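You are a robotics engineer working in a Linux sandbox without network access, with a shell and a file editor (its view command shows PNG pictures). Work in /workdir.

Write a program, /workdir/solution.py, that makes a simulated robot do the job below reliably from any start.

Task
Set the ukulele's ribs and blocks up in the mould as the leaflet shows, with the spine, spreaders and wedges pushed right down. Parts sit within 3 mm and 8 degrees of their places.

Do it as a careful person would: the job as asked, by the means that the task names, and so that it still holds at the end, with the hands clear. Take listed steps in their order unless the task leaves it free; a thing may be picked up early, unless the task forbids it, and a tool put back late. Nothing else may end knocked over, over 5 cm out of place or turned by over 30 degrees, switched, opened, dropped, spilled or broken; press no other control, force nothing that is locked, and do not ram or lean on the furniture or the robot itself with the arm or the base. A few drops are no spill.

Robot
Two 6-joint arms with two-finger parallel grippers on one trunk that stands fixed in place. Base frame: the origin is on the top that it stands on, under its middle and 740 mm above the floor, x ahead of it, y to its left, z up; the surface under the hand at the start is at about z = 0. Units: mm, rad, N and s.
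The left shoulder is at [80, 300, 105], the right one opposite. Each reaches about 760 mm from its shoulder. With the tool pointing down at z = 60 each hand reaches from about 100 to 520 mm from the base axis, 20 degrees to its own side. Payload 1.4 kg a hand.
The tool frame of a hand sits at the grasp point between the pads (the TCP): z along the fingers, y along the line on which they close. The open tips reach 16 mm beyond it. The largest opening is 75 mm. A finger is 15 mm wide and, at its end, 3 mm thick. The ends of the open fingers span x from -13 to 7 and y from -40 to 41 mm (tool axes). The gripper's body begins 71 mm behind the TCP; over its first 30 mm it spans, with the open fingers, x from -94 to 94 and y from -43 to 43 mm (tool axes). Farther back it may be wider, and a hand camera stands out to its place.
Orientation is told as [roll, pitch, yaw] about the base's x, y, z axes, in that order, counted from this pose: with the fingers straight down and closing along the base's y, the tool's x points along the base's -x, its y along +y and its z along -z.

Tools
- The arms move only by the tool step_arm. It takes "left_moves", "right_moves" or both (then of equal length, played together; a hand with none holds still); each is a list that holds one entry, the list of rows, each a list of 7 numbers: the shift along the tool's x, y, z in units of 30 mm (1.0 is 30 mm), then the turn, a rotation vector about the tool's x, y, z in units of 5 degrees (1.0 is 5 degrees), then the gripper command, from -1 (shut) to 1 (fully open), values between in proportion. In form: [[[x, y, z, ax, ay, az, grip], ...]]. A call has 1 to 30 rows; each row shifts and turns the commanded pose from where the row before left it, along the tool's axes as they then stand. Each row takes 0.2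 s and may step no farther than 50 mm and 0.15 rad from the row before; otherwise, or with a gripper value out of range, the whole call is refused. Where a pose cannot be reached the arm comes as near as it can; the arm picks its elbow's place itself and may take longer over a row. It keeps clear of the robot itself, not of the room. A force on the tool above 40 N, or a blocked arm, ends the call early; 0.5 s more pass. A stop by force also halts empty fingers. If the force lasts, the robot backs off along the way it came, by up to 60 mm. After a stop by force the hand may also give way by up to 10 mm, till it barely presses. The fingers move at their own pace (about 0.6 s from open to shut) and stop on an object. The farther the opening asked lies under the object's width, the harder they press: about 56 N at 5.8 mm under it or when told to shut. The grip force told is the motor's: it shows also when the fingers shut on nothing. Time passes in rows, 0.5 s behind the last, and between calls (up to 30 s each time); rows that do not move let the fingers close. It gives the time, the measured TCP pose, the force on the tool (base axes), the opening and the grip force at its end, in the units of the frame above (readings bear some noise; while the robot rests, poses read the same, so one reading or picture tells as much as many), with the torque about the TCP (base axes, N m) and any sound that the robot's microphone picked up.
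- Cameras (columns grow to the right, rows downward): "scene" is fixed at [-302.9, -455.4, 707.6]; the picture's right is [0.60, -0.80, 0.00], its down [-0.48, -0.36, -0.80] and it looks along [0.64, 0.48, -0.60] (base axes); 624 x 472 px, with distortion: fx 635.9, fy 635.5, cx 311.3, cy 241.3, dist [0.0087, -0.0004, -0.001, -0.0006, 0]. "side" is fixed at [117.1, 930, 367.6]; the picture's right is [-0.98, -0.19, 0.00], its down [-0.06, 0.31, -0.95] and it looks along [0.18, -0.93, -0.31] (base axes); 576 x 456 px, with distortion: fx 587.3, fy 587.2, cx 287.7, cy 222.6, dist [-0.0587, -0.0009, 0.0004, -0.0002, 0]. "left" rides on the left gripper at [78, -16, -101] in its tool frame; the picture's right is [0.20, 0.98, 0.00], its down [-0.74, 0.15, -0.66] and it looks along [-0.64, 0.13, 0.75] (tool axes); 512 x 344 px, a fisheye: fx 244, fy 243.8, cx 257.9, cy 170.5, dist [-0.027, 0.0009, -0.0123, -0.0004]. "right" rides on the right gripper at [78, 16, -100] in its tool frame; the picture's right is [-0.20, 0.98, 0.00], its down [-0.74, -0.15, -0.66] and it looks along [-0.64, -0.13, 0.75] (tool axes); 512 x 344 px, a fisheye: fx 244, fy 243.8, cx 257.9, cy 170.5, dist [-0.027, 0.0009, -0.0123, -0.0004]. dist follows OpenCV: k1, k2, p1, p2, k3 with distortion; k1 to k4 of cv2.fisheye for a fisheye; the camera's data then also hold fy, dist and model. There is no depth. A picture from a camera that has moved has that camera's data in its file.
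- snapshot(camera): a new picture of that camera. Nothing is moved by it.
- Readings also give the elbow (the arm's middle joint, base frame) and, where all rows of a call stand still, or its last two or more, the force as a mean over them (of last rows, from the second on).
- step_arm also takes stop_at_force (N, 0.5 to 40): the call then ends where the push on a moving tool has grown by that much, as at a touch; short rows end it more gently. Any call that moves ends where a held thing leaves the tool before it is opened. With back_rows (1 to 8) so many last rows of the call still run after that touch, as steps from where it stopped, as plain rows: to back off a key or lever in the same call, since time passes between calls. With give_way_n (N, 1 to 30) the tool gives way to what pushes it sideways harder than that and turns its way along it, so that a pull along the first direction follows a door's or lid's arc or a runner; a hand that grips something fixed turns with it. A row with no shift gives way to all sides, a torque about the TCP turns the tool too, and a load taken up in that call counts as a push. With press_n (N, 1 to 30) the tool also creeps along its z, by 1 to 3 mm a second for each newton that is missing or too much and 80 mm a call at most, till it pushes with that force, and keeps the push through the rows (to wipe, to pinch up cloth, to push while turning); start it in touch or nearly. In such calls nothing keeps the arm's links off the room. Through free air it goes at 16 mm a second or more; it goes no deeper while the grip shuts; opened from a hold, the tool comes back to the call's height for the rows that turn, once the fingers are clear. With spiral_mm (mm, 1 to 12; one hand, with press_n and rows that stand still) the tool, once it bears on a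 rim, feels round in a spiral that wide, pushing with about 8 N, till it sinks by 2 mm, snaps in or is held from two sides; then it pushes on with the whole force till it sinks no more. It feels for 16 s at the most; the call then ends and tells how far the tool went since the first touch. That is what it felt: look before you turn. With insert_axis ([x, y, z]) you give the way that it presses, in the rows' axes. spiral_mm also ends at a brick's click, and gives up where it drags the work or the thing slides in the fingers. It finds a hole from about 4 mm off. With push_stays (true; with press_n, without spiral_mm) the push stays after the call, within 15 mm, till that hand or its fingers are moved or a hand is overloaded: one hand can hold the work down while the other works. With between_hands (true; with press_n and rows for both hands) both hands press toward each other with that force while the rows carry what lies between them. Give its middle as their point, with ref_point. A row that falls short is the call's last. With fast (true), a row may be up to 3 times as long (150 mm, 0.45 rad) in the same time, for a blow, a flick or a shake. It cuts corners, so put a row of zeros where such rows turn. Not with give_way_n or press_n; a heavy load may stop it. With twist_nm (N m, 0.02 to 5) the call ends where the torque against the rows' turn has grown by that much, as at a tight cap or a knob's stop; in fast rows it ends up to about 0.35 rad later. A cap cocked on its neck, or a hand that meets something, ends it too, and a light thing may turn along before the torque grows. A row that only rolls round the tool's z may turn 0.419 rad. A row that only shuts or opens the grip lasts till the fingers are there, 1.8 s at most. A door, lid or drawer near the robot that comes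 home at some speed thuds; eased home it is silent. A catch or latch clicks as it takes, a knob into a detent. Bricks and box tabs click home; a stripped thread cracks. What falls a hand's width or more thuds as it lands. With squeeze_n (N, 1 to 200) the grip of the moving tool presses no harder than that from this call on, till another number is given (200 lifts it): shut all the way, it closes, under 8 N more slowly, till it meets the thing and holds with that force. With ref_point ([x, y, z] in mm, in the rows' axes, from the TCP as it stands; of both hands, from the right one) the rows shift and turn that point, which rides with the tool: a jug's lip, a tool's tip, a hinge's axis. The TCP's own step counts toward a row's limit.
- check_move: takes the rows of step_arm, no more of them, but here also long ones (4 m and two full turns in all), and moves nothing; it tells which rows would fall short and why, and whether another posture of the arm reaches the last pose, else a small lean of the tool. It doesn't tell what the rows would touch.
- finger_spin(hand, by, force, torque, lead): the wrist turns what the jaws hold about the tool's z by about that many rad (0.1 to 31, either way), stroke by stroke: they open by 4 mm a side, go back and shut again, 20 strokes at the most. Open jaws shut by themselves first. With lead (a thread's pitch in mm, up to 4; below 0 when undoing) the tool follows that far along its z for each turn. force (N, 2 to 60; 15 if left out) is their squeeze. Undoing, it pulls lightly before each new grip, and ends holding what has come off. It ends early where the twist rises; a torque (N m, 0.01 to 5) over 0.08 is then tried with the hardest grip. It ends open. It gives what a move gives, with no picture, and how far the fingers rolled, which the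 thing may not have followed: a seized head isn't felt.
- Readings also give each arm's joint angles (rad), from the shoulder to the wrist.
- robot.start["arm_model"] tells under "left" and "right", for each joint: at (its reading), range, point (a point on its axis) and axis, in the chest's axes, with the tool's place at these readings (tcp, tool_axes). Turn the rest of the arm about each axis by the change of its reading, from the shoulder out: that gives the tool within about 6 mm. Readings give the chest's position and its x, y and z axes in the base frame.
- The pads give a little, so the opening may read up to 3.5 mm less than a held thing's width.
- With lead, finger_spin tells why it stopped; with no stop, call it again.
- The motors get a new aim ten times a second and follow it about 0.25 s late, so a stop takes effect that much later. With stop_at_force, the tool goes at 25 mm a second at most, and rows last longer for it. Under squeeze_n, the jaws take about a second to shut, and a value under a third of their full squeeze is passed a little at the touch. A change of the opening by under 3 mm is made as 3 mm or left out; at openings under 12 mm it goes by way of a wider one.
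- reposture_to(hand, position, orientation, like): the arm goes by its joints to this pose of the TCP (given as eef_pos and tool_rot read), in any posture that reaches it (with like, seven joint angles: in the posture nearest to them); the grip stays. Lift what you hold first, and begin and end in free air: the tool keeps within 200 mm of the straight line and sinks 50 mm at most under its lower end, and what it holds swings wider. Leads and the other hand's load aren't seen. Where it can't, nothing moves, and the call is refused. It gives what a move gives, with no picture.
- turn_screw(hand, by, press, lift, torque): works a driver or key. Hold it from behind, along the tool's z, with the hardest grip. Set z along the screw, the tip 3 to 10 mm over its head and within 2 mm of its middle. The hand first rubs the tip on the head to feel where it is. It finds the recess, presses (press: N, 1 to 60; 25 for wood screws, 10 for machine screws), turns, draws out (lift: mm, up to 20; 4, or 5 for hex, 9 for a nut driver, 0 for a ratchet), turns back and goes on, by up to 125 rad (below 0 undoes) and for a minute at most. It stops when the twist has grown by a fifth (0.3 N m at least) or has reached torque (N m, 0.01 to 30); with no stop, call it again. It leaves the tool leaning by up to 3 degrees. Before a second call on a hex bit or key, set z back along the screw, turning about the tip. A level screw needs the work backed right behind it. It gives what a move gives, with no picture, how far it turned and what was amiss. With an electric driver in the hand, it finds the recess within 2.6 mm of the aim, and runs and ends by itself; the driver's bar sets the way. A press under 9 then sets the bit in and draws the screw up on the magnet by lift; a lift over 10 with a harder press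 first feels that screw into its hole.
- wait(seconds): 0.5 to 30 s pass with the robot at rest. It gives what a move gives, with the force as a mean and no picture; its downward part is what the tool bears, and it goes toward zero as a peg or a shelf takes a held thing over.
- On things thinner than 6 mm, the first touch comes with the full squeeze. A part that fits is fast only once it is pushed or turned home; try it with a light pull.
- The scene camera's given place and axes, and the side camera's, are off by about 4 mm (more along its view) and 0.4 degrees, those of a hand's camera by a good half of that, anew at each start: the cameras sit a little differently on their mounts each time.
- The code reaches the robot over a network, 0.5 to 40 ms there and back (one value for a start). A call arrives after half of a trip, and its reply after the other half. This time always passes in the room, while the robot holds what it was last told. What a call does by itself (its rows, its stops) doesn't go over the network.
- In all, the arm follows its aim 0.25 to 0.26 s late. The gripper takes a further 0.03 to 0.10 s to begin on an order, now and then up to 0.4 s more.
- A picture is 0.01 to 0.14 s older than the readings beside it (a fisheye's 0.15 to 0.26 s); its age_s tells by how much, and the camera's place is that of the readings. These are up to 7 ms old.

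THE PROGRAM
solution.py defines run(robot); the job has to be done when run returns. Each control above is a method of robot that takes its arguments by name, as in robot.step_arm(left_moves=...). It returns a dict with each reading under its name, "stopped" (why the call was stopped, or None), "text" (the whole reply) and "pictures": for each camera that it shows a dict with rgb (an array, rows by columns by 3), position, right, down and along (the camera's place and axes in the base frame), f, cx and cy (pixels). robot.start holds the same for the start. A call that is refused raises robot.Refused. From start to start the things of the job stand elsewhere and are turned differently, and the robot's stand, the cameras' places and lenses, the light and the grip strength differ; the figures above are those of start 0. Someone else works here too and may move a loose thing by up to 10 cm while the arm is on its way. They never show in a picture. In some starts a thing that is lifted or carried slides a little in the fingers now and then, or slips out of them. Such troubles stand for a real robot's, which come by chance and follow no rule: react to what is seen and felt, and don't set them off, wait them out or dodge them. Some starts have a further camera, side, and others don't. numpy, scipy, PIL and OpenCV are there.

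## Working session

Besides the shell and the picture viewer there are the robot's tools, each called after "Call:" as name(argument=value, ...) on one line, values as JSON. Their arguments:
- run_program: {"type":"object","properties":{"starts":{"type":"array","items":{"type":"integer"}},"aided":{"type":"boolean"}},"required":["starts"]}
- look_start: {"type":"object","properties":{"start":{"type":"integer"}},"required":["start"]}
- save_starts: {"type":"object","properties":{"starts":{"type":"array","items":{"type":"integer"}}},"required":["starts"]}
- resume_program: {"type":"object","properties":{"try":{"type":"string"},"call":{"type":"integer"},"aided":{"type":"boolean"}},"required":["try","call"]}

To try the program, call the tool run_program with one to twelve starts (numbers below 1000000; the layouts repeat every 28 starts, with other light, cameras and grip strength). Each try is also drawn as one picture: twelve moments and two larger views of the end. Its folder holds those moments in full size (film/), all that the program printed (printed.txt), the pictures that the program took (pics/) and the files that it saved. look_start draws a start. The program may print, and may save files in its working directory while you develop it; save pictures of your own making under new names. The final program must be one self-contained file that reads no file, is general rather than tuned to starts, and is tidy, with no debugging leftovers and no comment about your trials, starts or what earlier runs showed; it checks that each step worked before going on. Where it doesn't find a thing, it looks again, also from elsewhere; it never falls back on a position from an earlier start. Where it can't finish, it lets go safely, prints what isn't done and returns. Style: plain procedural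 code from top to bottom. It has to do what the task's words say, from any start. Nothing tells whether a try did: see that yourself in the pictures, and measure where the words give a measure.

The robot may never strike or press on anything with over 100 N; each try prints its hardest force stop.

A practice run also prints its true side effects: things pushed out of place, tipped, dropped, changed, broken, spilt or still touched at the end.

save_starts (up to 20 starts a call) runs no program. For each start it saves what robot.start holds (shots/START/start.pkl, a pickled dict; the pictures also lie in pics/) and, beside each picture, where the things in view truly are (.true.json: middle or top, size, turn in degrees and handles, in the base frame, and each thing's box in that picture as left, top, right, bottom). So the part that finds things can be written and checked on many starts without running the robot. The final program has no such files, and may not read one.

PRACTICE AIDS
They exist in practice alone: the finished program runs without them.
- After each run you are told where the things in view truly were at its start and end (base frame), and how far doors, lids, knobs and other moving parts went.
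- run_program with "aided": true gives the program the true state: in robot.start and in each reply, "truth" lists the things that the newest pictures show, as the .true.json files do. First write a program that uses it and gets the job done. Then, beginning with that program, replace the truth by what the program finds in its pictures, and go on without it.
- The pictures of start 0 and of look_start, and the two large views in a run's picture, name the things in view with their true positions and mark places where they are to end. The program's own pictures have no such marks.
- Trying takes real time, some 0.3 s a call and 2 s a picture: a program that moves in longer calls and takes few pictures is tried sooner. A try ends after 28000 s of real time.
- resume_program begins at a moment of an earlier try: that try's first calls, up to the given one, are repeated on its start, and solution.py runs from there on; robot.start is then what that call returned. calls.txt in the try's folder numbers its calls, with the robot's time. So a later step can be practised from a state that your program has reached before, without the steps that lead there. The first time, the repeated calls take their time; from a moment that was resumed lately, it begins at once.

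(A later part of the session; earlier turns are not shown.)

```bash
cd /workdir && ls src dev && wc -l src/* && cat src/00_head.py src/10_geometry.py src/20_shapes.py
```

```text
dev:
__pycache__
ba0.py
ba1.pkl
ba2.pkl
base0.py
build.py
bundle.py
cam0.py
ed.py
edge0.py
ex10.py
ex2.py
ex3.py
ex4.py
ex5.py
ex6.py
ex7.py
ex8.py
ex9.py
kin0.py
load.py
mont.py
mould0.py
parts0.py
resume.txt
show.py
t1.py
t10.py
t11.py
t12.py
t13.py
t2.py
t20.py
t21.py
t22.py
t23.py
t24.py
t25.py
t26.py
t27.py
t3.py
t4.py
t5.py
t6.py
t7.py
t8.py
t9.py
tail.py

src:
00_head.py
10_geometry.py
20_shapes.py
30_vision.py
40_arm.py
50_motion.py
60_looking.py
65_finding.py
70_planning.py
75_handling.py
   18 src/00_head.py
   59 src/10_geometry.py
  243 src/20_shapes.py
  268 src/30_vision.py
  150 src/40_arm.py
  202 src/50_motion.py
  215 src/60_looking.py
  104 src/65_finding.py
   96 src/70_planning.py
   54 src/75_handling.py
 1409 total
"""Set a ukulele's ribs, blocks, spine, spreaders and wedges up in their mould.

All places are in the mould's frame, in mm: the origin lies on the table under the mould's
middle, x points to its red dot and z up. Poses are 4 x 4 matrices.
"""
import functools
import itertools
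from types import SimpleNamespace

import cv2
import numpy as np
from scipy.interpolate import CubicSpline
from scipy.spatial import ConvexHull, cKDTree
from scipy.spatial.transform import Rotation


class Setback(Exception):
    """A step did not work; the text says how."""
# ---------------------------------------------------------------------------------------------
# Geometry
# ---------------------------------------------------------------------------------------------

X, Y, Z = range(3)
inverse = np.linalg.inv
norm = np.linalg.norm


def unit(vectors):
    return vectors / (norm(vectors, axis=-1, keepdims=True) + 1e-12)


def frame(rotation, place):
    pose = np.zeros(np.broadcast_shapes(np.shape(rotation)[:-2], np.shape(place)[:-1]) + (4, 4))
    pose[..., :3, :3] = rotation
    pose[..., :3, 3] = place
    pose[..., 3, 3] = 1
    return pose


def shift(x=0.0, y=0.0, z=0.0):
    return frame(np.eye(3), np.stack(np.broadcast_arrays(x, y, z), -1))


def spin(axis, angle):
    """A turn about a coordinate axis."""
    pose = frame(np.eye(3), np.zeros(np.shape(angle) + (3,)))
    i, j = (axis + 1) % 3, (axis + 2) % 3
    pose[..., i, i] = pose[..., j, j] = np.cos(angle)
    pose[..., j, i] = np.sin(angle)
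    pose[..., i, j] = -np.sin(angle)
    return pose


def twist(step):
    """The pose for six numbers: a shift and a rotation vector."""
    step = np.array(step, float)
    return frame(Rotation.from_rotvec(step[..., 3:]).as_matrix(), step[..., :3])


def untwist(pose):
    turn = Rotation.from_matrix(pose[..., :3, :3]).as_rotvec()
    return np.concatenate([pose[..., :3, 3], turn], -1)


def apply(pose, points):
    return points @ np.swapaxes(pose[..., :3, :3], -1, -2) + pose[..., None, :3, 3]


def between(start, end, spacing):
    """Poses on the straight way from start (left out) to end, about spacing mm apart."""
    step = untwist(inverse(start) @ end)
    count = int(max(norm(step[:3]), 200 * norm(step[3:])) / spacing) + 1
    return start @ twist(np.outer(np.arange(1, count + 1) / count, step))


def wrap(angle):
    return (angle + np.pi) % (2 * np.pi) - np.pi
# ---------------------------------------------------------------------------------------------
# Shapes: each has points on its edges, flat faces that hide things, and points on its skin
# ---------------------------------------------------------------------------------------------

MOULD_TOP, MOULD_FLOOR, GROOVE_FLOOR = 50.0, 14.0, 10.0
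MOULD_HALF = (145.0, 107.6)
MOULD_CORNER = 20.3
BEARINGS = [0, 8, 16, 24, 32, 42, 54, 66, 78, 90, 102, 114, 126, 138, 150, 160, 170, 180]
CAVITY = [118.7, 119.35, 119.3, 116.25, 109.25, 93.55, 69.45, 57.65, 56.1, 60.4, 71.25, 85.8,
          99.6, 112.0, 119.65, 121.05, 120.3, 118.85]
GROOVE = [(115.0, 96.9, 19.4), (96.9, 85.5, 7.5), (85.5, -86.5, 9.4), (-86.5, -98.7, 7.5),
          (-98.7, -115.3, 15.4)]
RIB_PLAY, RIB_THICKNESS, RIB_HEIGHT, RIB_MIDDLE = 0.4, 2.6, 54.8, 50.0
SPINE = (170.6, 18.0, 39.6)
SPINE_NOTCHES, SPINE_MIDDLE = (-59.0, 23.0, 69.0), -0.5
SPINE_NOTCH_WIDTH, SPINE_NOTCH_FLOOR = 17.8, 21.6
SPREADER_THICKNESS, SPREADER_HEIGHT = 16.0, 46.3
SPREADER_NOTCH = (20.0, 17.5)
SPREADER_BEVEL = (2.0, 4.0)
BLOCK_HEIGHT = 71.4
WEDGE = (12.0, 14.0, 86.0)
WEDGE_POINT = (8.0, 25.0)
HOLDER = (32.0, 32.0, 35.2)
HOLDER_FLOOR = 4.0
LEAFLET = (420.0, 297.0, 0.52)

# A finger's sections along the tool's z: z, the far and near x, and the thickness.
FINGER = [(15.7, -4.9, 9.3, 0.8), (-14.7, -27.4, 9.3, 6.2), (-42.0, -44.6, 9.3, 17.4),
          (-71.0, -76.0, 16.0, 25.0)]
FINGERTIP = 16.0
WIDEST = 75.0


def level(points, z):
    return np.column_stack([points, np.full(len(points), z)])


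def ring(points):
    return np.vstack([points, points[:1]])


def rectangle(length, width):
    return np.array([[1, 1], [-1, 1], [-1, -1], [1, -1]]) * [length / 2, width / 2]


def circle(x, y, z, radius):
    turn = np.linspace(0, 2 * np.pi, 17)
    return level(np.column_stack([x + radius * np.cos(turn), y + radius * np.sin(turn)]), z)


def along(line, spacing=2.5):
    """Evenly spread points on a polyline, with its direction at each."""
    line = np.asarray(line, float)
    steps = np.diff(line, axis=0)
    reach = np.concatenate([[0], np.cumsum(norm(steps, axis=1))])
    count = max(1, round(reach[-1] / spacing))
    marks = (np.arange(count) + 0.5) * reach[-1] / count
    piece = np.searchsorted(reach, marks) - 1
    tangents = unit(steps[piece])
    return line[piece] + tangents * (marks - reach[piece])[:, None], tangents


def sides(corners):
    return list(zip(corners, np.roll(corners, -1, 0)))


def band(line, other):
    """The four-cornered faces between two polylines."""
    return np.stack([line[:-1], line[1:], other[1:], other[:-1]], 1)


def wall(line, low, high):
    return band(level(line, low), level(line, high))


def box_faces(low, high):
    low, high = np.array(low, float), np.array(high, float)
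    plan = rectangle(*(high - low)[:2]) + (high + low)[:2] / 2
    return np.vstack([wall(ring(plan), low[Z], high[Z]),
                      [level(plan, low[Z]), level(plan, high[Z])]])


def skin_points(faces, spacing=3.0):
    points = []
    for a, b, c, d in faces:
        u = np.linspace(0, 1, int(max(norm(b - a), norm(c - d)) / spacing) + 2)[:, None, None]
        v = np.linspace(0, 1, int(max(norm(d - a), norm(c - b)) / spacing) + 2)[:, None]
        points.append(((a + u * (b - a)) * (1 - v) + (d + u * (c - d)) * v).reshape(-1, 3))
    points = np.vstack(points)
    return points[np.unique(np.round(points / (spacing / 2)), axis=0, return_index=True)[1]]


def new_shape(lines, faces, top=None, spacing=2.5, skin_spacing=3.0):
    """top is the polyline by which the shape is searched for from above."""
    points, tangents = (np.vstack(half) for half in zip(*(along(l, spacing) for l in lines)))
    faces = np.vstack(faces)
    skin = skin_points(faces, skin_spacing)
    return SimpleNamespace(points=points, tangents=tangents, faces=faces, top=top, skin=skin,
                           tree=cKDTree(skin), red_side=np.zeros((len(points), 2, 3)))


def joined(things):
    """The edges and faces of several things as one shape."""
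    turns = [thing.pose[:3, :3].T for thing in things]
    return SimpleNamespace(
        points=np.vstack([apply(thing.pose, thing.shape.points) for thing in things]),
        faces=np.vstack([apply(thing.pose, thing.shape.faces) for thing in things]),
        tangents=np.vstack([thing.shape.tangents @ turn for thing, turn in zip(things, turns)]),
        red_side=np.vstack([thing.shape.red_side @ turn for thing, turn in zip(things, turns)]))


def half_outline(inset=0.0, count=73):
    """The left half of the cavity's outline, from the neck end to the tail end."""
    bearing = np.linspace(0, np.pi, count)
    radius = CubicSpline(np.radians(BEARINGS), CAVITY, bc_type="clamped")(bearing)
    line = radius[:, None] * np.column_stack([np.cos(bearing), np.sin(bearing)])
    return line - inset * outward(line)


def outward(line):
    return unit(np.gradient(line, axis=0)) @ [[0, -1], [1, 0]]


def mould_shape():
    half = half_outline()
    cavity = np.vstack([half, half[-2::-1] * [1, -1]])
    angles = np.arange(4)[:, None] * np.pi / 2 + np.linspace(0, np.pi / 2, 6)
    centres = rectangle(*(2 * (np.array(MOULD_HALF) - MOULD_CORNER)))[:, None]
    outside = centres + MOULD_CORNER * np.stack([np.cos(angles), np.sin(angles)], -1)
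    outside = ring(outside.reshape(-1, 2))
    groove = np.array([(x, width) for *ends, width in GROOVE for x in ends])
    groove = np.vstack([groove, groove[::-1] * [1, -1]])
    rim = cavity[::2]
    border = rim / np.abs(rim / np.subtract(MOULD_HALF, 2)).max(1, keepdims=True)
    lines = [level(cavity, MOULD_TOP), level(cavity, MOULD_FLOOR), level(outside, MOULD_TOP),
             level(outside, 0), circle(132.3, 0, MOULD_TOP, 5.5),
             *sides(level(groove, MOULD_FLOOR)),
             *(circle(*screw, MOULD_TOP, 2.7) for screw in rectangle(254.4, 180))]
    faces = [wall(rim * 1.003, MOULD_FLOOR, MOULD_TOP), wall(outside, 0, MOULD_TOP),
             band(level(rim * 1.01, MOULD_TOP), level(border, MOULD_TOP))]
    shape = new_shape(lines, faces, [level(cavity, MOULD_TOP), level(outside, MOULD_TOP)], 3.0)
    floor = skin_points(band(level(half, MOULD_FLOOR), level(half * [1, -1], MOULD_FLOOR)))
    shape.skin = np.vstack([shape.skin, floor])
    return shape


def rib_line(side, inset):
    line = half_outline(RIB_PLAY + inset)
    line[[0, -1], Y] = RIB_PLAY
    return (line - [0, RIB_MIDDLE]) * [1, side]


def rib_shape(side):
    """A rib's edges also know on which side of them its red wood lies."""
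    outer, middle, inner = (rib_line(side, inset * RIB_THICKNESS) for inset in (0, 0.5, 1))
    lines, inward = [], []
    for line, into in ((outer, -side), (inner, side)):
        for z, up in ((0, 1), (RIB_HEIGHT, -1)):
            lines.append(level(line, z))
            across = into * np.cross(along(lines[-1])[1], [0, 0, 1])
            inward.append(np.stack([across, np.broadcast_to([0, 0, up], across.shape)], 1))
        for end, beside in ((0, 1), (-1, -2)):
            lines.append([[*line[end], 0], [*line[end], RIB_HEIGHT]])
            ways = unit(level([middle[end] - line[end], line[beside] - line[end]], 0))
            inward.append(np.tile(ways, (len(along(lines[-1])[0]), 1, 1)))
    shape = new_shape(lines, [wall(middle[::2], 0, RIB_HEIGHT)], [level(middle, RIB_HEIGHT)])
    shape.red_side = np.vstack(inward)
    return shape


def slab_shape(profile, thickness, boxes, marks=()):
    """A profile in x and z with a thickness in y; boxes (x from, to, z from, to) fill it."""
    front, back = (np.insert(np.array(profile, float), Y, y, 1)
                   for y in (-thickness / 2, thickness / 2))
    lines = sides(front) + sides(back) + list(zip(front, back))
    faces = [box_faces((a, -thickness / 2, c), (b, thickness / 2, d)) for a, b, c, d in boxes]
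    top = [[np.array(a), np.array(b)] for a, b in lines if a[Z] == b[Z] == front[:, Z].max()]
    return new_shape([*lines, *marks], faces, [*top, *marks], 2.0)


def block_shape(width, thickness, height):
    half = width / 2
    profile = [(-half, 0), (half, 0), (half, height), (-half, height)]
    return slab_shape(profile, thickness, [(-half, half, 0, height)])


def spine_shape():
    half, height, floor = SPINE[X] / 2, SPINE[Z], SPINE_NOTCH_FLOOR
    cuts = [x + way * SPINE_NOTCH_WIDTH / 2 for x in SPINE_NOTCHES for way in (-1, 1)]
    profile = [(half, height), (half, 0), (-half, 0), (-half, height)]
    for a, b in zip(cuts[::2], cuts[1::2]):
        profile += [(a, height), (a, floor), (b, floor), (b, height)]
    teeth = np.reshape([-half, *cuts, half], (-1, 2))
    boxes = [(-half, half, 0, floor)] + [(a, b, floor, height) for a, b in teeth]
    return slab_shape(profile, SPINE[Y], boxes, [circle(46.0, 0, height, 5.0)])


def spreader_shape(length):
    half, height = length / 2, SPREADER_HEIGHT
    notch, depth = SPREADER_NOTCH[0] / 2, SPREADER_NOTCH[1]
    foot = half - SPREADER_BEVEL[0]
    right = [(half, height), (half, SPREADER_BEVEL[1]), (foot, 0), (notch, 0), (notch, depth)]
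    boxes = [(-foot, -notch, 0, depth), (notch, foot, 0, depth), (-half, half, depth, height)]
    return slab_shape(right + [(-x, z) for x, z in right[::-1]], SPREADER_THICKNESS, boxes)


def wedge_shape():
    half, point, taper = WEDGE[X] / 2, WEDGE_POINT[0] / 2, WEDGE_POINT[1]
    right = [(point, 0), (half, taper), (half, WEDGE[Z])]
    boxes = [(-point, point, 0, taper), (-half, half, taper, WEDGE[Z])]
    return slab_shape(right + [(-x, z) for x, z in right[::-1]], WEDGE[Y], boxes)


def leaflet_shape():
    """The sheet leans back from its foot, which lies on the y axis."""
    width, height, lean = LEAFLET
    foot = np.array([[0, -width / 2, 5.6], [0, width / 2, 5.6]])
    head = foot + height * np.array([np.sin(lean), 0, np.cos(lean)])
    sheet = band(foot, head)
    props = [band(np.array([a, b]), np.array([b * [1, 1, 0], b])) for a, b in zip(foot, head)]
    return new_shape(sides(sheet[0]), [sheet, *props], [foot], 6.0, 6.0)


def fingers_shape(opening):
    """The outline of the open fingers as their own camera sees it."""
    lines = []
    for side in (1, -1):
        backs = [(near, side * (opening / 2 + thick), z) for z, _, near, thick in FINGER[:3]]
        pads = [(far, side * opening / 2, z) for z, far, _, _ in FINGER[:3]]
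        lines += [backs, pads, [pads[0], backs[0]]]
    return new_shape(lines, [box_faces((-94, -43, -101), (0, 43, -71))], spacing=1.5)


def gripper_pieces(opening):
    """The corners of the convex pieces of a hand: fingers, body and camera."""
    pieces = []
    for side in (1, -1):
        sections = [[(x, side * (opening / 2 + y), z) for x in (far, near)
                     for y in (0, max(thick, 3))] for z, far, near, thick in FINGER]
        pieces += [np.array(a + b) for a, b in zip(sections, sections[1:])]
    for low, high in (((-98, -58, -200), (15, 58, -68)), ((15, -45, -150), (102, 45, -74))):
        pieces.append(np.array(list(itertools.product(*zip(low, high))), float))
    return pieces
```

```bash
cd /workdir && cat src/30_vision.py src/40_arm.py
```

```text
# ---------------------------------------------------------------------------------------------
# Vision: shapes are fitted to the edges in the pictures
# ---------------------------------------------------------------------------------------------

# Brightness, two colour differences, and a redness that pale wood and the mat lack.
CHANNELS = np.array([[0.33, 0.34, 0.33], [1.0, -1.0, 0.0], [0.0, 0.7, -0.7],
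                     [1.0, -1.64, 0.68]], np.float32)
FISHEYE_RADIUS = 250
NARROWING = (4.0, 3.0, 2.0, 1.5, 1.0, 0.8)
DIRECTIONS = 12


def camera_pose(picture):
    axes = np.column_stack([picture["right"], picture["down"], picture["along"]])
    return frame(Rotation.from_matrix(axes).as_matrix(), picture["position"])


def new_view(picture, pose):
    height, width = picture["rgb"].shape[:2]
    usable = np.zeros((height, width), np.uint8)
    usable[3:-3, 3:-3] = 1
    lens = {key: picture[key] for key in ("f", "fy", "cx", "cy", "dist", "model")}
    if lens["model"] == "fisheye":
        rows, columns = np.indices(usable.shape)
        usable[np.hypot(columns - lens["cx"], rows - lens["cy"]) > FISHEYE_RADIUS] = 0
    colours = np.ascontiguousarray(picture["rgb"].astype(np.float32) @ CHANNELS.T)
    return SimpleNamespace(colours=colours, usable=usable, lens=lens, pose=pose)


def to_pixels(lens, points):
    """Where points, given in the camera's frame, lie in its picture."""
    x, y, z = np.moveaxis(points, -1, 0)
    k = lens["dist"]
    if lens["model"] == "fisheye":
        radius = np.hypot(x, y) + 1e-9
        angle = np.arctan2(radius, z)
        square = np.minimum(angle ** 2, 1.7)
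        scale = angle * np.polyval([*k[::-1], 1], square) / radius
        u, v = x * scale, y * scale
    else:
        x, y = x / np.maximum(z, 1), y / np.maximum(z, 1)
        square = np.minimum(x * x + y * y, 1.0)
        scale = np.polyval([k[4], k[1], k[0], 1], square)
        u = x * scale + 2 * k[2] * x * y + k[3] * (square + 2 * x * x)
        v = y * scale + 2 * k[3] * x * y + k[2] * (square + 2 * y * y)
    return np.stack([lens["f"] * u + lens["cx"], lens["fy"] * v + lens["cy"]], -1)


def project(view, points):
    return to_pixels(view.lens, (points - view.pose[:3, 3]) @ view.pose[:3, :3])


def at_pixels(image, pixels):
    """The image's values at the pixels; pixels outside it take those of its border."""
    column = np.clip(np.round(pixels[..., 0]), 0, image.shape[1] - 1).astype(int)
    row = np.clip(np.round(pixels[..., 1]), 0, image.shape[0] - 1).astype(int)
    return image[row, column]


def mask_gripper(view, mount, opening):
    """Mark what the hand hides from its own camera."""
    covered = np.zeros_like(view.usable)
    for corners in gripper_pieces(opening)[:-2]:
        points = np.linspace(corners[:, None], corners, 5).reshape(-1, 3)
        pixels = to_pixels(view.lens, apply(inverse(mount), points))
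        cv2.fillConvexPoly(covered, cv2.convexHull(np.round(pixels).astype(np.int32)), 1)
    rail = np.linspace([7.5, -58, -62], [7.5, 58, -62], 12)
    pixels = np.round(to_pixels(view.lens, apply(inverse(mount), rail))).astype(np.int32)
    cv2.fillPoly(covered, [np.vstack([pixels, pixels[[-1, 0]] + [0, 300]]).astype(np.int32)], 1)
    view.usable[cv2.dilate(covered, np.ones((7, 7), np.uint8)) > 0] = 0


def hidden(points, eye, faces):
    """Which points lie behind one of the faces, or far behind one and just beside it."""
    corners, rays = (faces - eye).astype(np.float32), (points - eye).astype(np.float32)
    normals = unit(np.cross(corners[:, 2] - corners[:, 0], corners[:, 3] - corners[:, 1]))
    distance = (normals * corners[:, 0]).sum(1)
    facing = np.sign(distance)[:, None]
    depth = rays @ (normals * facing).T - np.abs(distance)
    behind, margin, rays = depth > 0.3, np.float32(-0.011) * (depth > 7), unit(rays)
    for k in range(4):
        behind &= rays @ (unit(np.cross(corners[:, k], corners[:, k - 3])) * facing).T >= margin
    middles = unit(unit(corners).mean(1))
    behind &= rays @ middles.T > (unit(corners) * middles[:, None]).sum(-1).min(1) - 0.002
    return behind.any(1)


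def visible_edges(view, shape, pose, blockers):
    """The indices of the shape's edge points that the view can show."""
    points, eye = apply(pose, shape.points), view.pose[:3, 3]
    facing = np.einsum("ijk,ik->ij", shape.red_side @ pose[:3, :3].T, points - eye)
    index = np.flatnonzero((at_pixels(view.usable, project(view, points)) > 0)
                           & (facing[:, 0] * facing[:, 1] <= 0))
    faces = np.vstack([apply(pose, shape.faces), *blockers])
    return index[~hidden(points[index], eye, faces)]


def match_edges(view, shape, pose, index, sigma):
    """For edge points: their pixels, normals, the offset and weight of the edge found there,
    and how many pixels each stands for (at most one)."""
    points = apply(pose, shape.points[index])
    pixels = project(view, points)
    tangents = project(view, points + shape.tangents[index] @ pose[:3, :3].T) - pixels
    share = np.minimum(1, norm(tangents, axis=1))
    tangents = unit(tangents)
    normals = tangents[:, ::-1] * [1, -1]
    reach = max(3, 2.5 * sigma) + 1
    offsets = np.arange(-reach, reach + 0.1, 0.5)
    spots = pixels[:, None] + offsets[:, None] * normals[:, None]
    left, middle, right = (
        cv2.remap(view.colours, (spots + aside * tangents[:, None]).astype(np.float32), None,
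                  cv2.INTER_CUBIC, borderMode=cv2.BORDER_REPLICATE) for aside in (-1.2, 0, 1.2))
    profile = (left + middle + right) / 3
    slope, lengthwise = profile[:, 2:] - profile[:, :-2], (right - left)[:, 2:-2] / 2.4
    inward = project(view, points + shape.red_side[index].sum(1) @ pose[:3, :3].T) - pixels
    red = shape.red_side[index].any((1, 2))[:, None]
    reddening = np.maximum(0, 2 * slope[..., 3] * np.sign((inward * normals).sum(1))[:, None])
    slope = np.where(red, reddening, norm(slope[..., :3], axis=-1))
    lengthwise = np.where(red, 2 * lengthwise[..., 3], norm(lengthwise[..., :3], axis=-1))
    before, peak, after = slope[:, :-2], slope[:, 1:-1], slope[:, 2:]
    places = offsets[2:-2] + 0.25 * (before - after) / np.minimum(before - 2 * peak + after, -1e-6)
    faint = 0.04 * (np.abs(profile[:, 2:-2, 0]) + 25)
    weights = peak ** 2 / (peak ** 2 + faint ** 2 + 12 * lengthwise ** 2)
    weights *= np.exp(-0.5 * np.minimum((places / sigma) ** 2, 50))
    weights *= (peak >= before) & (peak > after)
    best = (np.arange(len(index)), weights.argmax(1))
    return pixels, normals, np.where(weights[best] > 0, places[best], 0), weights[best], share


def fit(views, shape, expected, spread, pivot=None, blockers=(), sigmas=NARROWING, first=None):
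    """Fit a shape's pose to the views.

    It may differ from the expected pose by about spread (three shifts and three turns, or the
    root of their covariance) along the axes of pivot. The result has the pose, its covariance,
    the number of edge points in view, and as its quality the share of them that lie on an edge.
    """
    pivot = expected if pivot is None else pivot
    spread = np.diag(spread) if np.ndim(spread) == 1 else spread
    pose, local = expected if first is None else first, inverse(pivot) @ expected
    scaled = np.linalg.pinv(spread) @ untwist(inverse(pivot) @ pose @ inverse(local))
    for round_, sigma in enumerate(sigmas):
        if round_ % 3 == 0:
            shown = [visible_edges(view, shape, pose, blockers) for view in views]
        normal, gradient, found, count = np.eye(6), -scaled, 0.0, 0.0
        for view, index in zip(views, shown):
            if len(index) == 0:
                continue
            pixels, normals, offsets, weights, share = match_edges(view, shape, pose, index, sigma)
            points = apply(pose, shape.points[index])
            moved = project(view, points + 0.1 * pivot[:3, :3].T[:, None]) - pixels
            by_shift = (moved * normals).sum(-1).T / 0.1
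            levers = apply(inverse(pivot), points)
            slope = np.hstack([by_shift, np.cross(levers, by_shift)]) @ spread
            trust = weights * share / (1 + sigma ** 2)
            normal += slope.T @ (slope * trust[:, None])
            gradient += slope.T @ (trust * offsets)
            found, count = found + weights @ share, count + share.sum()
        scaled = scaled + np.linalg.solve(normal, gradient)
        pose = pivot @ twist(spread @ scaled) @ local
    return SimpleNamespace(pose=pose, quality=found / (count + 5), count=count,
                           covariance=spread @ inverse(normal) @ spread.T, surprise=norm(scaled))


def edge_maps(colours, usable, blur):
    """For each of the directions, how much of an edge runs that way at each pixel."""
    smooth = cv2.GaussianBlur(colours[..., :3], (0, 0), 0.8)
    gain = 100 / 8 / (smooth[..., 0] + 25)
    dx, dy = (cv2.Sobel(smooth, -1, *order) for order in ((1, 0), (0, 1)))
    xx, xy, yy = ((a * b).sum(-1) * gain ** 2 for a, b in ((dx, dx), (dx, dy), (dy, dy)))
    strength = (xx + yy) / (xx + yy + 12) * usable
    xx, xy, yy = (value / (xx + yy + 1e-3) for value in (xx, xy, yy))
    maps = []
    for angle in np.arange(DIRECTIONS) * np.pi / DIRECTIONS:
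        sine, cosine = float(np.sin(angle)), float(np.cos(angle))
        across = np.square(sine ** 2 * xx - 2 * sine * cosine * xy + cosine ** 2 * yy)
        response = cv2.dilate(across * across * across * strength, np.ones((3, 3), np.uint8))
        maps.append(cv2.GaussianBlur(response, (0, 0), blur))
    return np.array(maps)


def direction_bins(tangents):
    angle = np.arctan2(tangents[..., 1], tangents[..., 0])
    return np.round(angle / np.pi * DIRECTIONS).astype(int) % DIRECTIONS


def likeliest_poses(view, shape, expected, spread, pivot, blockers=(), count=3):
    """Out of many poses within the spread, the few that put most of the shape on edges."""
    maps = np.moveaxis(edge_maps(view.colours, view.usable, 2.0), 0, -1)
    index = visible_edges(view, shape, expected, blockers)
    index = index[::len(index) // 150 + 1]
    spread = np.diag(spread) if np.ndim(spread) == 1 else spread
    points = apply(inverse(pivot) @ expected, shape.points[index])
    ahead = apply(expected, shape.points[index] + shape.tangents[index])
    bins = direction_bins(project(view, ahead) - project(view, apply(pivot, points)))
    chance, kept = np.random.default_rng(0), np.zeros((1, 6))
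    for width in (1.3, 0.5, 0.25, 0.12):
        draws = np.resize(kept, (2500, 6)) + width * chance.normal(size=(2500, 6))
        poses = inverse(view.pose) @ pivot @ twist(draws @ spread.T)
        responses = at_pixels(maps, to_pixels(view.lens, apply(poses, points)))
        scores = responses[:, np.arange(len(bins)), bins].sum(1) - 0.1 * (draws ** 2).sum(1)
        kept = draws[np.argsort(-scores)[:40]]
    return pivot @ twist(kept[:count * 5:5] @ spread.T) @ inverse(pivot) @ expected


def fit_widely(view, shape, expected, spread, pivot, blockers=(), good=0.6):
    """Fit a shape; where it does not lock on at once, search the whole spread first."""
    best = fit([view], shape, expected, spread, pivot, blockers)
    if best.quality < good and best.count > 10:
        for first in likeliest_poses(view, shape, expected, spread, pivot, blockers):
            found = fit([view], shape, expected, spread, pivot, blockers, (5, 4, *NARROWING), first)
            best = max(best, found, key=lambda result: result.quality)
    return best


def uncovered(view, faces):
    """The view's usable pixels, without those that show one of the faces."""
    usable = view.usable.copy()
    corners = np.linspace(faces, np.roll(faces, -1, 1), 6, False, axis=2).reshape(len(faces), -1, 3)
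    ahead = (unit(corners - view.pose[:3, 3]) @ view.pose[:3, Z]).min(1) > -0.1
    for outline in np.round(project(view, corners[ahead])).astype(np.int32):
        cv2.fillPoly(usable, [outline], 0)
    return cv2.erode(usable, np.ones((5, 5), np.uint8))


def plan_edges(views, z, area, known=()):
    """Edge maps, 3 mm a cell, of the plane at height z as the views show it beside the known."""
    low, high = area
    xs, ys = (np.arange(a, b, 1.5) for a, b in zip(low, low + (high - low) // 3 * 3 - 0.1))
    grid = np.stack(np.broadcast_arrays(xs, ys[:, None], z), -1).astype(np.float32)
    total, seen = 0, 0
    for view in views:
        pixels = project(view, grid).astype(np.float32)
        usable = uncovered(view, np.vstack(known)) if len(known) else view.usable
        usable = at_pixels(usable, pixels)
        steep = np.clip(3 * unit(view.pose[:3, 3] - grid[::2, ::2])[..., Z] - 1, 0, 1)
        weight = (usable[::2, ::2] * steep).astype(np.float32)
        colours = cv2.remap(view.colours, pixels, None, cv2.INTER_LINEAR)
        total, seen = total + weight * edge_maps(colours, usable, 1.2)[:, ::2, ::2], seen + weight
    return (total + 0.1) / (seen + 1)


def search_plan(layers, low, count):
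    """The likeliest poses on the table of a shape; a layer has edge maps and their outline."""
    samples = []
    for maps, outline in layers:
        size = sum(norm(np.diff(line, axis=0), axis=1).sum() for line in outline)
        pieces = [along(line, min(size / 50, norm(np.ptp(line, axis=0)) / 4)) for line in outline]
        samples.append((maps, *(np.vstack(half) for half in zip(*pieces))))
    radius = max(norm(points[:, :2], axis=1).max() for _, points, _ in samples)
    margin = int(radius / 3) + 2
    samples = [(np.pad(maps, ((0, 0), (margin, margin), (margin, margin))), *rest)
               for maps, *rest in samples]
    height, width = layers[0][0].shape[1:]
    best, best_yaw = np.zeros((2, height, width), np.float32)
    for yaw in np.arange(0, 2 * np.pi, min(0.13, 4 / radius)):
        turn, score = spin(Z, yaw), np.zeros_like(best)
        for maps, points, tangents in samples:
            cells = np.round(apply(turn, points) / 3).astype(int) + margin
            for (column, row, _), k in zip(cells, direction_bins(apply(turn, tangents))):
                score += maps[k, row:row + height, column:column + width]
        best_yaw[score > best] = yaw
        best = np.maximum(best, score)
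    poses = []
    for _ in range(count):
        row, column = np.unravel_index(best.argmax(), best.shape)
        poses.append(shift(*(low + 3 * np.array([column, row]))) @ spin(Z, best_yaw[row, column]))
        cv2.circle(best, (int(column), int(row)), 4, 0, -1)
    return poses
# ---------------------------------------------------------------------------------------------
# The arms: kinematics, and what the pictures teach about their errors
# ---------------------------------------------------------------------------------------------

SHOULDER = (20.0, 105.0)
UPPER_ARM = 264.0
FOREARM = (-60.0, 245.0)
WRIST = 74.0
WRIST_TO_TOOL = (44.0, 0.0, 166.3)
DOWN = np.diag([-1.0, 1.0, -1.0, 1.0])
READY = np.array([0.0, 0.1, 1.6, 1.2, 0.0, 0.0])
STIFFNESS = np.array([75, 70, 75, 9, 9.5, 9.5]) * 1000
AXES = (Z, Y, Y, Y, X, Z)
FRICTION = np.array([8, 20, 16, 18, 18, 14]) / 1000

# The errors of an arm, six numbers a row: where its base stands, then for each joint its
# offset, gain, backlash and sag, and last how the tool sits on the wrist.
ERROR_MEAN = np.zeros((6, 6))
ERROR_MEAN[2:5] = np.array([[-4, -2, -3, -4, -7, -3], [4, 1.5, 1.2, 3.5, 4.5, 12],
                            [0, 3, 8, 5, 4, 0]]) / 1000
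ERROR_SPREAD = np.array([
    [12, 12, 1.5, 0.002, 0.002, 0.03],
    [0.04] * 6,
    [0.006] * 6,
    [0.001, 0.001, 0.001, 0.0015, 0.0015, 0.004],
    [0, 0.007, 0.007, 0.007, 0.007, 0],
    [1, 1, 1, 0.005, 0.005, 0.005]])
ARM_NOISE = np.array([0.8, 0.8, 0.8, 0.004, 0.004, 0.008])


def links(arm, joints):
    """The frames of the six joints and of the tool in the base frame, as the motors tell."""
    joints = np.moveaxis(joints, -1, 0)
    steps = [shift(*arm.foot) @ spin(Z, joints[0]),
             shift(SHOULDER[0], 0, SHOULDER[1]) @ spin(Y, joints[1]),
             shift(z=UPPER_ARM) @ spin(Y, joints[2]),
             shift(FOREARM[0], 0, FOREARM[1]) @ spin(Y, joints[3]),
             shift(z=WRIST) @ spin(X, joints[4]),
             spin(Z, joints[5]),
             shift(*WRIST_TO_TOOL)]
    return list(itertools.accumulate(steps, np.matmul))


def solve_joints(arm, pose):
    """The joint angles for a tool pose in the base frame; NaN where it is too far."""
    wrist = (pose @ inverse(shift(*WRIST_TO_TOOL)))[..., :3, 3] - arm.foot
    swing = np.arctan2(wrist[..., Y], wrist[..., X])
    upright = spin(Z, -swing) @ pose
    pitch = np.arctan2(upright[..., X, Z], upright[..., Z, Z]) % (2 * np.pi)
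    bend = -np.arcsin(np.clip(upright[..., Y, Z], -1, 1))
    rolled = spin(X, -bend) @ spin(Y, -pitch) @ upright
    roll = np.arctan2(rolled[..., Y, X], rolled[..., X, X])
    out = np.hypot(wrist[..., X], wrist[..., Y]) - SHOULDER[0] - WRIST * np.sin(pitch)
    up = wrist[..., Z] - SHOULDER[1] - WRIST * np.cos(pitch)
    forearm = np.hypot(*FOREARM)
    cosine = (out ** 2 + up ** 2 - UPPER_ARM ** 2 - forearm ** 2) / (2 * UPPER_ARM * forearm)
    fold = np.arccos(np.where(np.abs(cosine) <= 1, cosine, np.nan))
    lift = np.arctan2(out, up) - np.arctan2(forearm * np.sin(fold), UPPER_ARM + forearm * cosine)
    elbow = fold - np.arctan2(*FOREARM)
    return np.stack([swing, lift, elbow, pitch - lift - elbow, bend, roll], -1)


def joint_room(arm, joints):
    """How far the nearest joint is from its limit; below zero where out of reach."""
    room = np.minimum(joints - arm.limits[:, 0], arm.limits[:, 1] - joints).min(-1)
    return np.nan_to_num(room, nan=-1.0)


def joint_errors(arm, joints, slack, errors):
    frames = links(arm, joints)
    hand = frames[-1] @ shift(-WRIST_TO_TOOL[X], 0, -100)
    load = np.stack([np.cross(hand[..., :3, 3] - joint[..., :3, 3], joint[..., :3, axis])[..., Z]
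                     for joint, axis in zip(frames, AXES)], -1) / 300
    return errors[1] + errors[2] * (joints - READY) - errors[3] * slack + errors[4] * load


def tool_pose(arm, joints, slack=0.0, errors=None):
    """Where the tool truly is at these readings, in the mould's frame."""
    errors = arm.errors if errors is None else errors
    true_joints = joints + joint_errors(arm, joints, slack, errors)
    return arm.base @ twist(errors[0]) @ links(arm, true_joints)[-1] @ twist(errors[5])


def joints_for(arm, pose):
    """The readings at which the tool truly has this pose."""
    errors = arm.errors
    in_base = inverse(arm.base @ twist(errors[0])) @ pose @ inverse(twist(errors[5]))
    true_joints = solve_joints(arm, in_base)
    return true_joints - joint_errors(arm, true_joints - errors[1], 0.0, errors)


def deflection(arm, joints, force, point, torque):
    """By how much the commands must lead the soft joints to exert a force and a torque."""
    frames = arm.base @ np.array(links(arm, joints)[:6])
    moments = np.cross(point - frames[:, :3, 3], force) + torque
    return (moments * frames[np.arange(6), :3, AXES]).sum(1) / STIFFNESS


def calibrate(arm):
    """Fit the arm's errors to all poses that its camera has measured."""
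    joints, slack, seen, weights = (np.array(column) for column in zip(*arm.sightings))

    def misfit(scaled):
        errors = ERROR_MEAN + ERROR_SPREAD * scaled.reshape(6, 6)
        off = untwist(inverse(seen) @ tool_pose(arm, joints, slack, errors))
        return (weights @ off[..., None])[..., 0]

    scaled = ((arm.errors - ERROR_MEAN) / (ERROR_SPREAD + 1e-12)).ravel()
    for _ in range(3 if len(joints) < 10 else 1):
        residual = misfit(scaled)
        slope = np.stack([(misfit(scaled + 0.01 * step) - residual) / 0.01
                          for step in np.eye(36)], -1)
        trust = 1 / np.sqrt(1 + (residual ** 2).sum(1) / (30 if len(joints) >= 6 else np.inf))
        slope = (slope * trust[:, None, None]).reshape(-1, 36)
        residual = (residual * trust[:, None]).ravel()
        normal = slope.T @ slope + np.eye(36)
        scaled = scaled - np.linalg.solve(normal, slope.T @ residual + scaled)
    arm.errors = ERROR_MEAN + ERROR_SPREAD * scaled.reshape(6, 6)
    arm.doubt = inverse(normal)


def tool_spread(arm, joints, slack):
    """The root of the covariance of the tool's pose, in its own axes, at these readings."""
    nudged = arm.errors + 0.01 * ERROR_SPREAD * np.eye(36).reshape(36, 6, 6)
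    poses = np.array([tool_pose(arm, joints, slack, errors) for errors in nudged])
    slope = untwist(inverse(tool_pose(arm, joints, slack)) @ poses) / 0.01
    return np.linalg.cholesky(slope.T @ arm.doubt @ slope + np.diag(ARM_NOISE ** 2))


def read_pose(reply, name):
    turn = Rotation.from_euler("xyz", reply[name + "_tool_rot"]).as_matrix()
    return frame(turn, reply[name + "_eef_pos"]) @ DOWN


def new_arm(start, name):
    model = start["arm_model"][name]
    side = 1 if name == "left" else -1
    ranges = np.array(model["range"])[[0, 1, 3, 4, 5, 6]]
    ranges[4] -= np.pi / 2
    ranges[[0, 4, 5]] *= -side
    foot = np.add(model["point"][0], start["chest position"]) * [1, 1, 0]
    arm = SimpleNamespace(
        name=name, side=side, foot=foot, limits=np.sort(ranges), base=np.eye(4),
        errors=ERROR_MEAN.copy(), doubt=np.eye(36), sightings=[], command=read_pose(start, name),
        lag=np.array([-FRICTION, FRICTION]), slack=np.zeros(6), grip=1.0,
        opening=start[name + "_opening"],
        held=None, in_hand=None, parked=False, trim=np.eye(4), lead=np.zeros(6))
    arm.joints = solve_joints(arm, arm.command)
    arm.mount = inverse(arm.command) @ camera_pose(start["pictures"][name])
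    return arm
```

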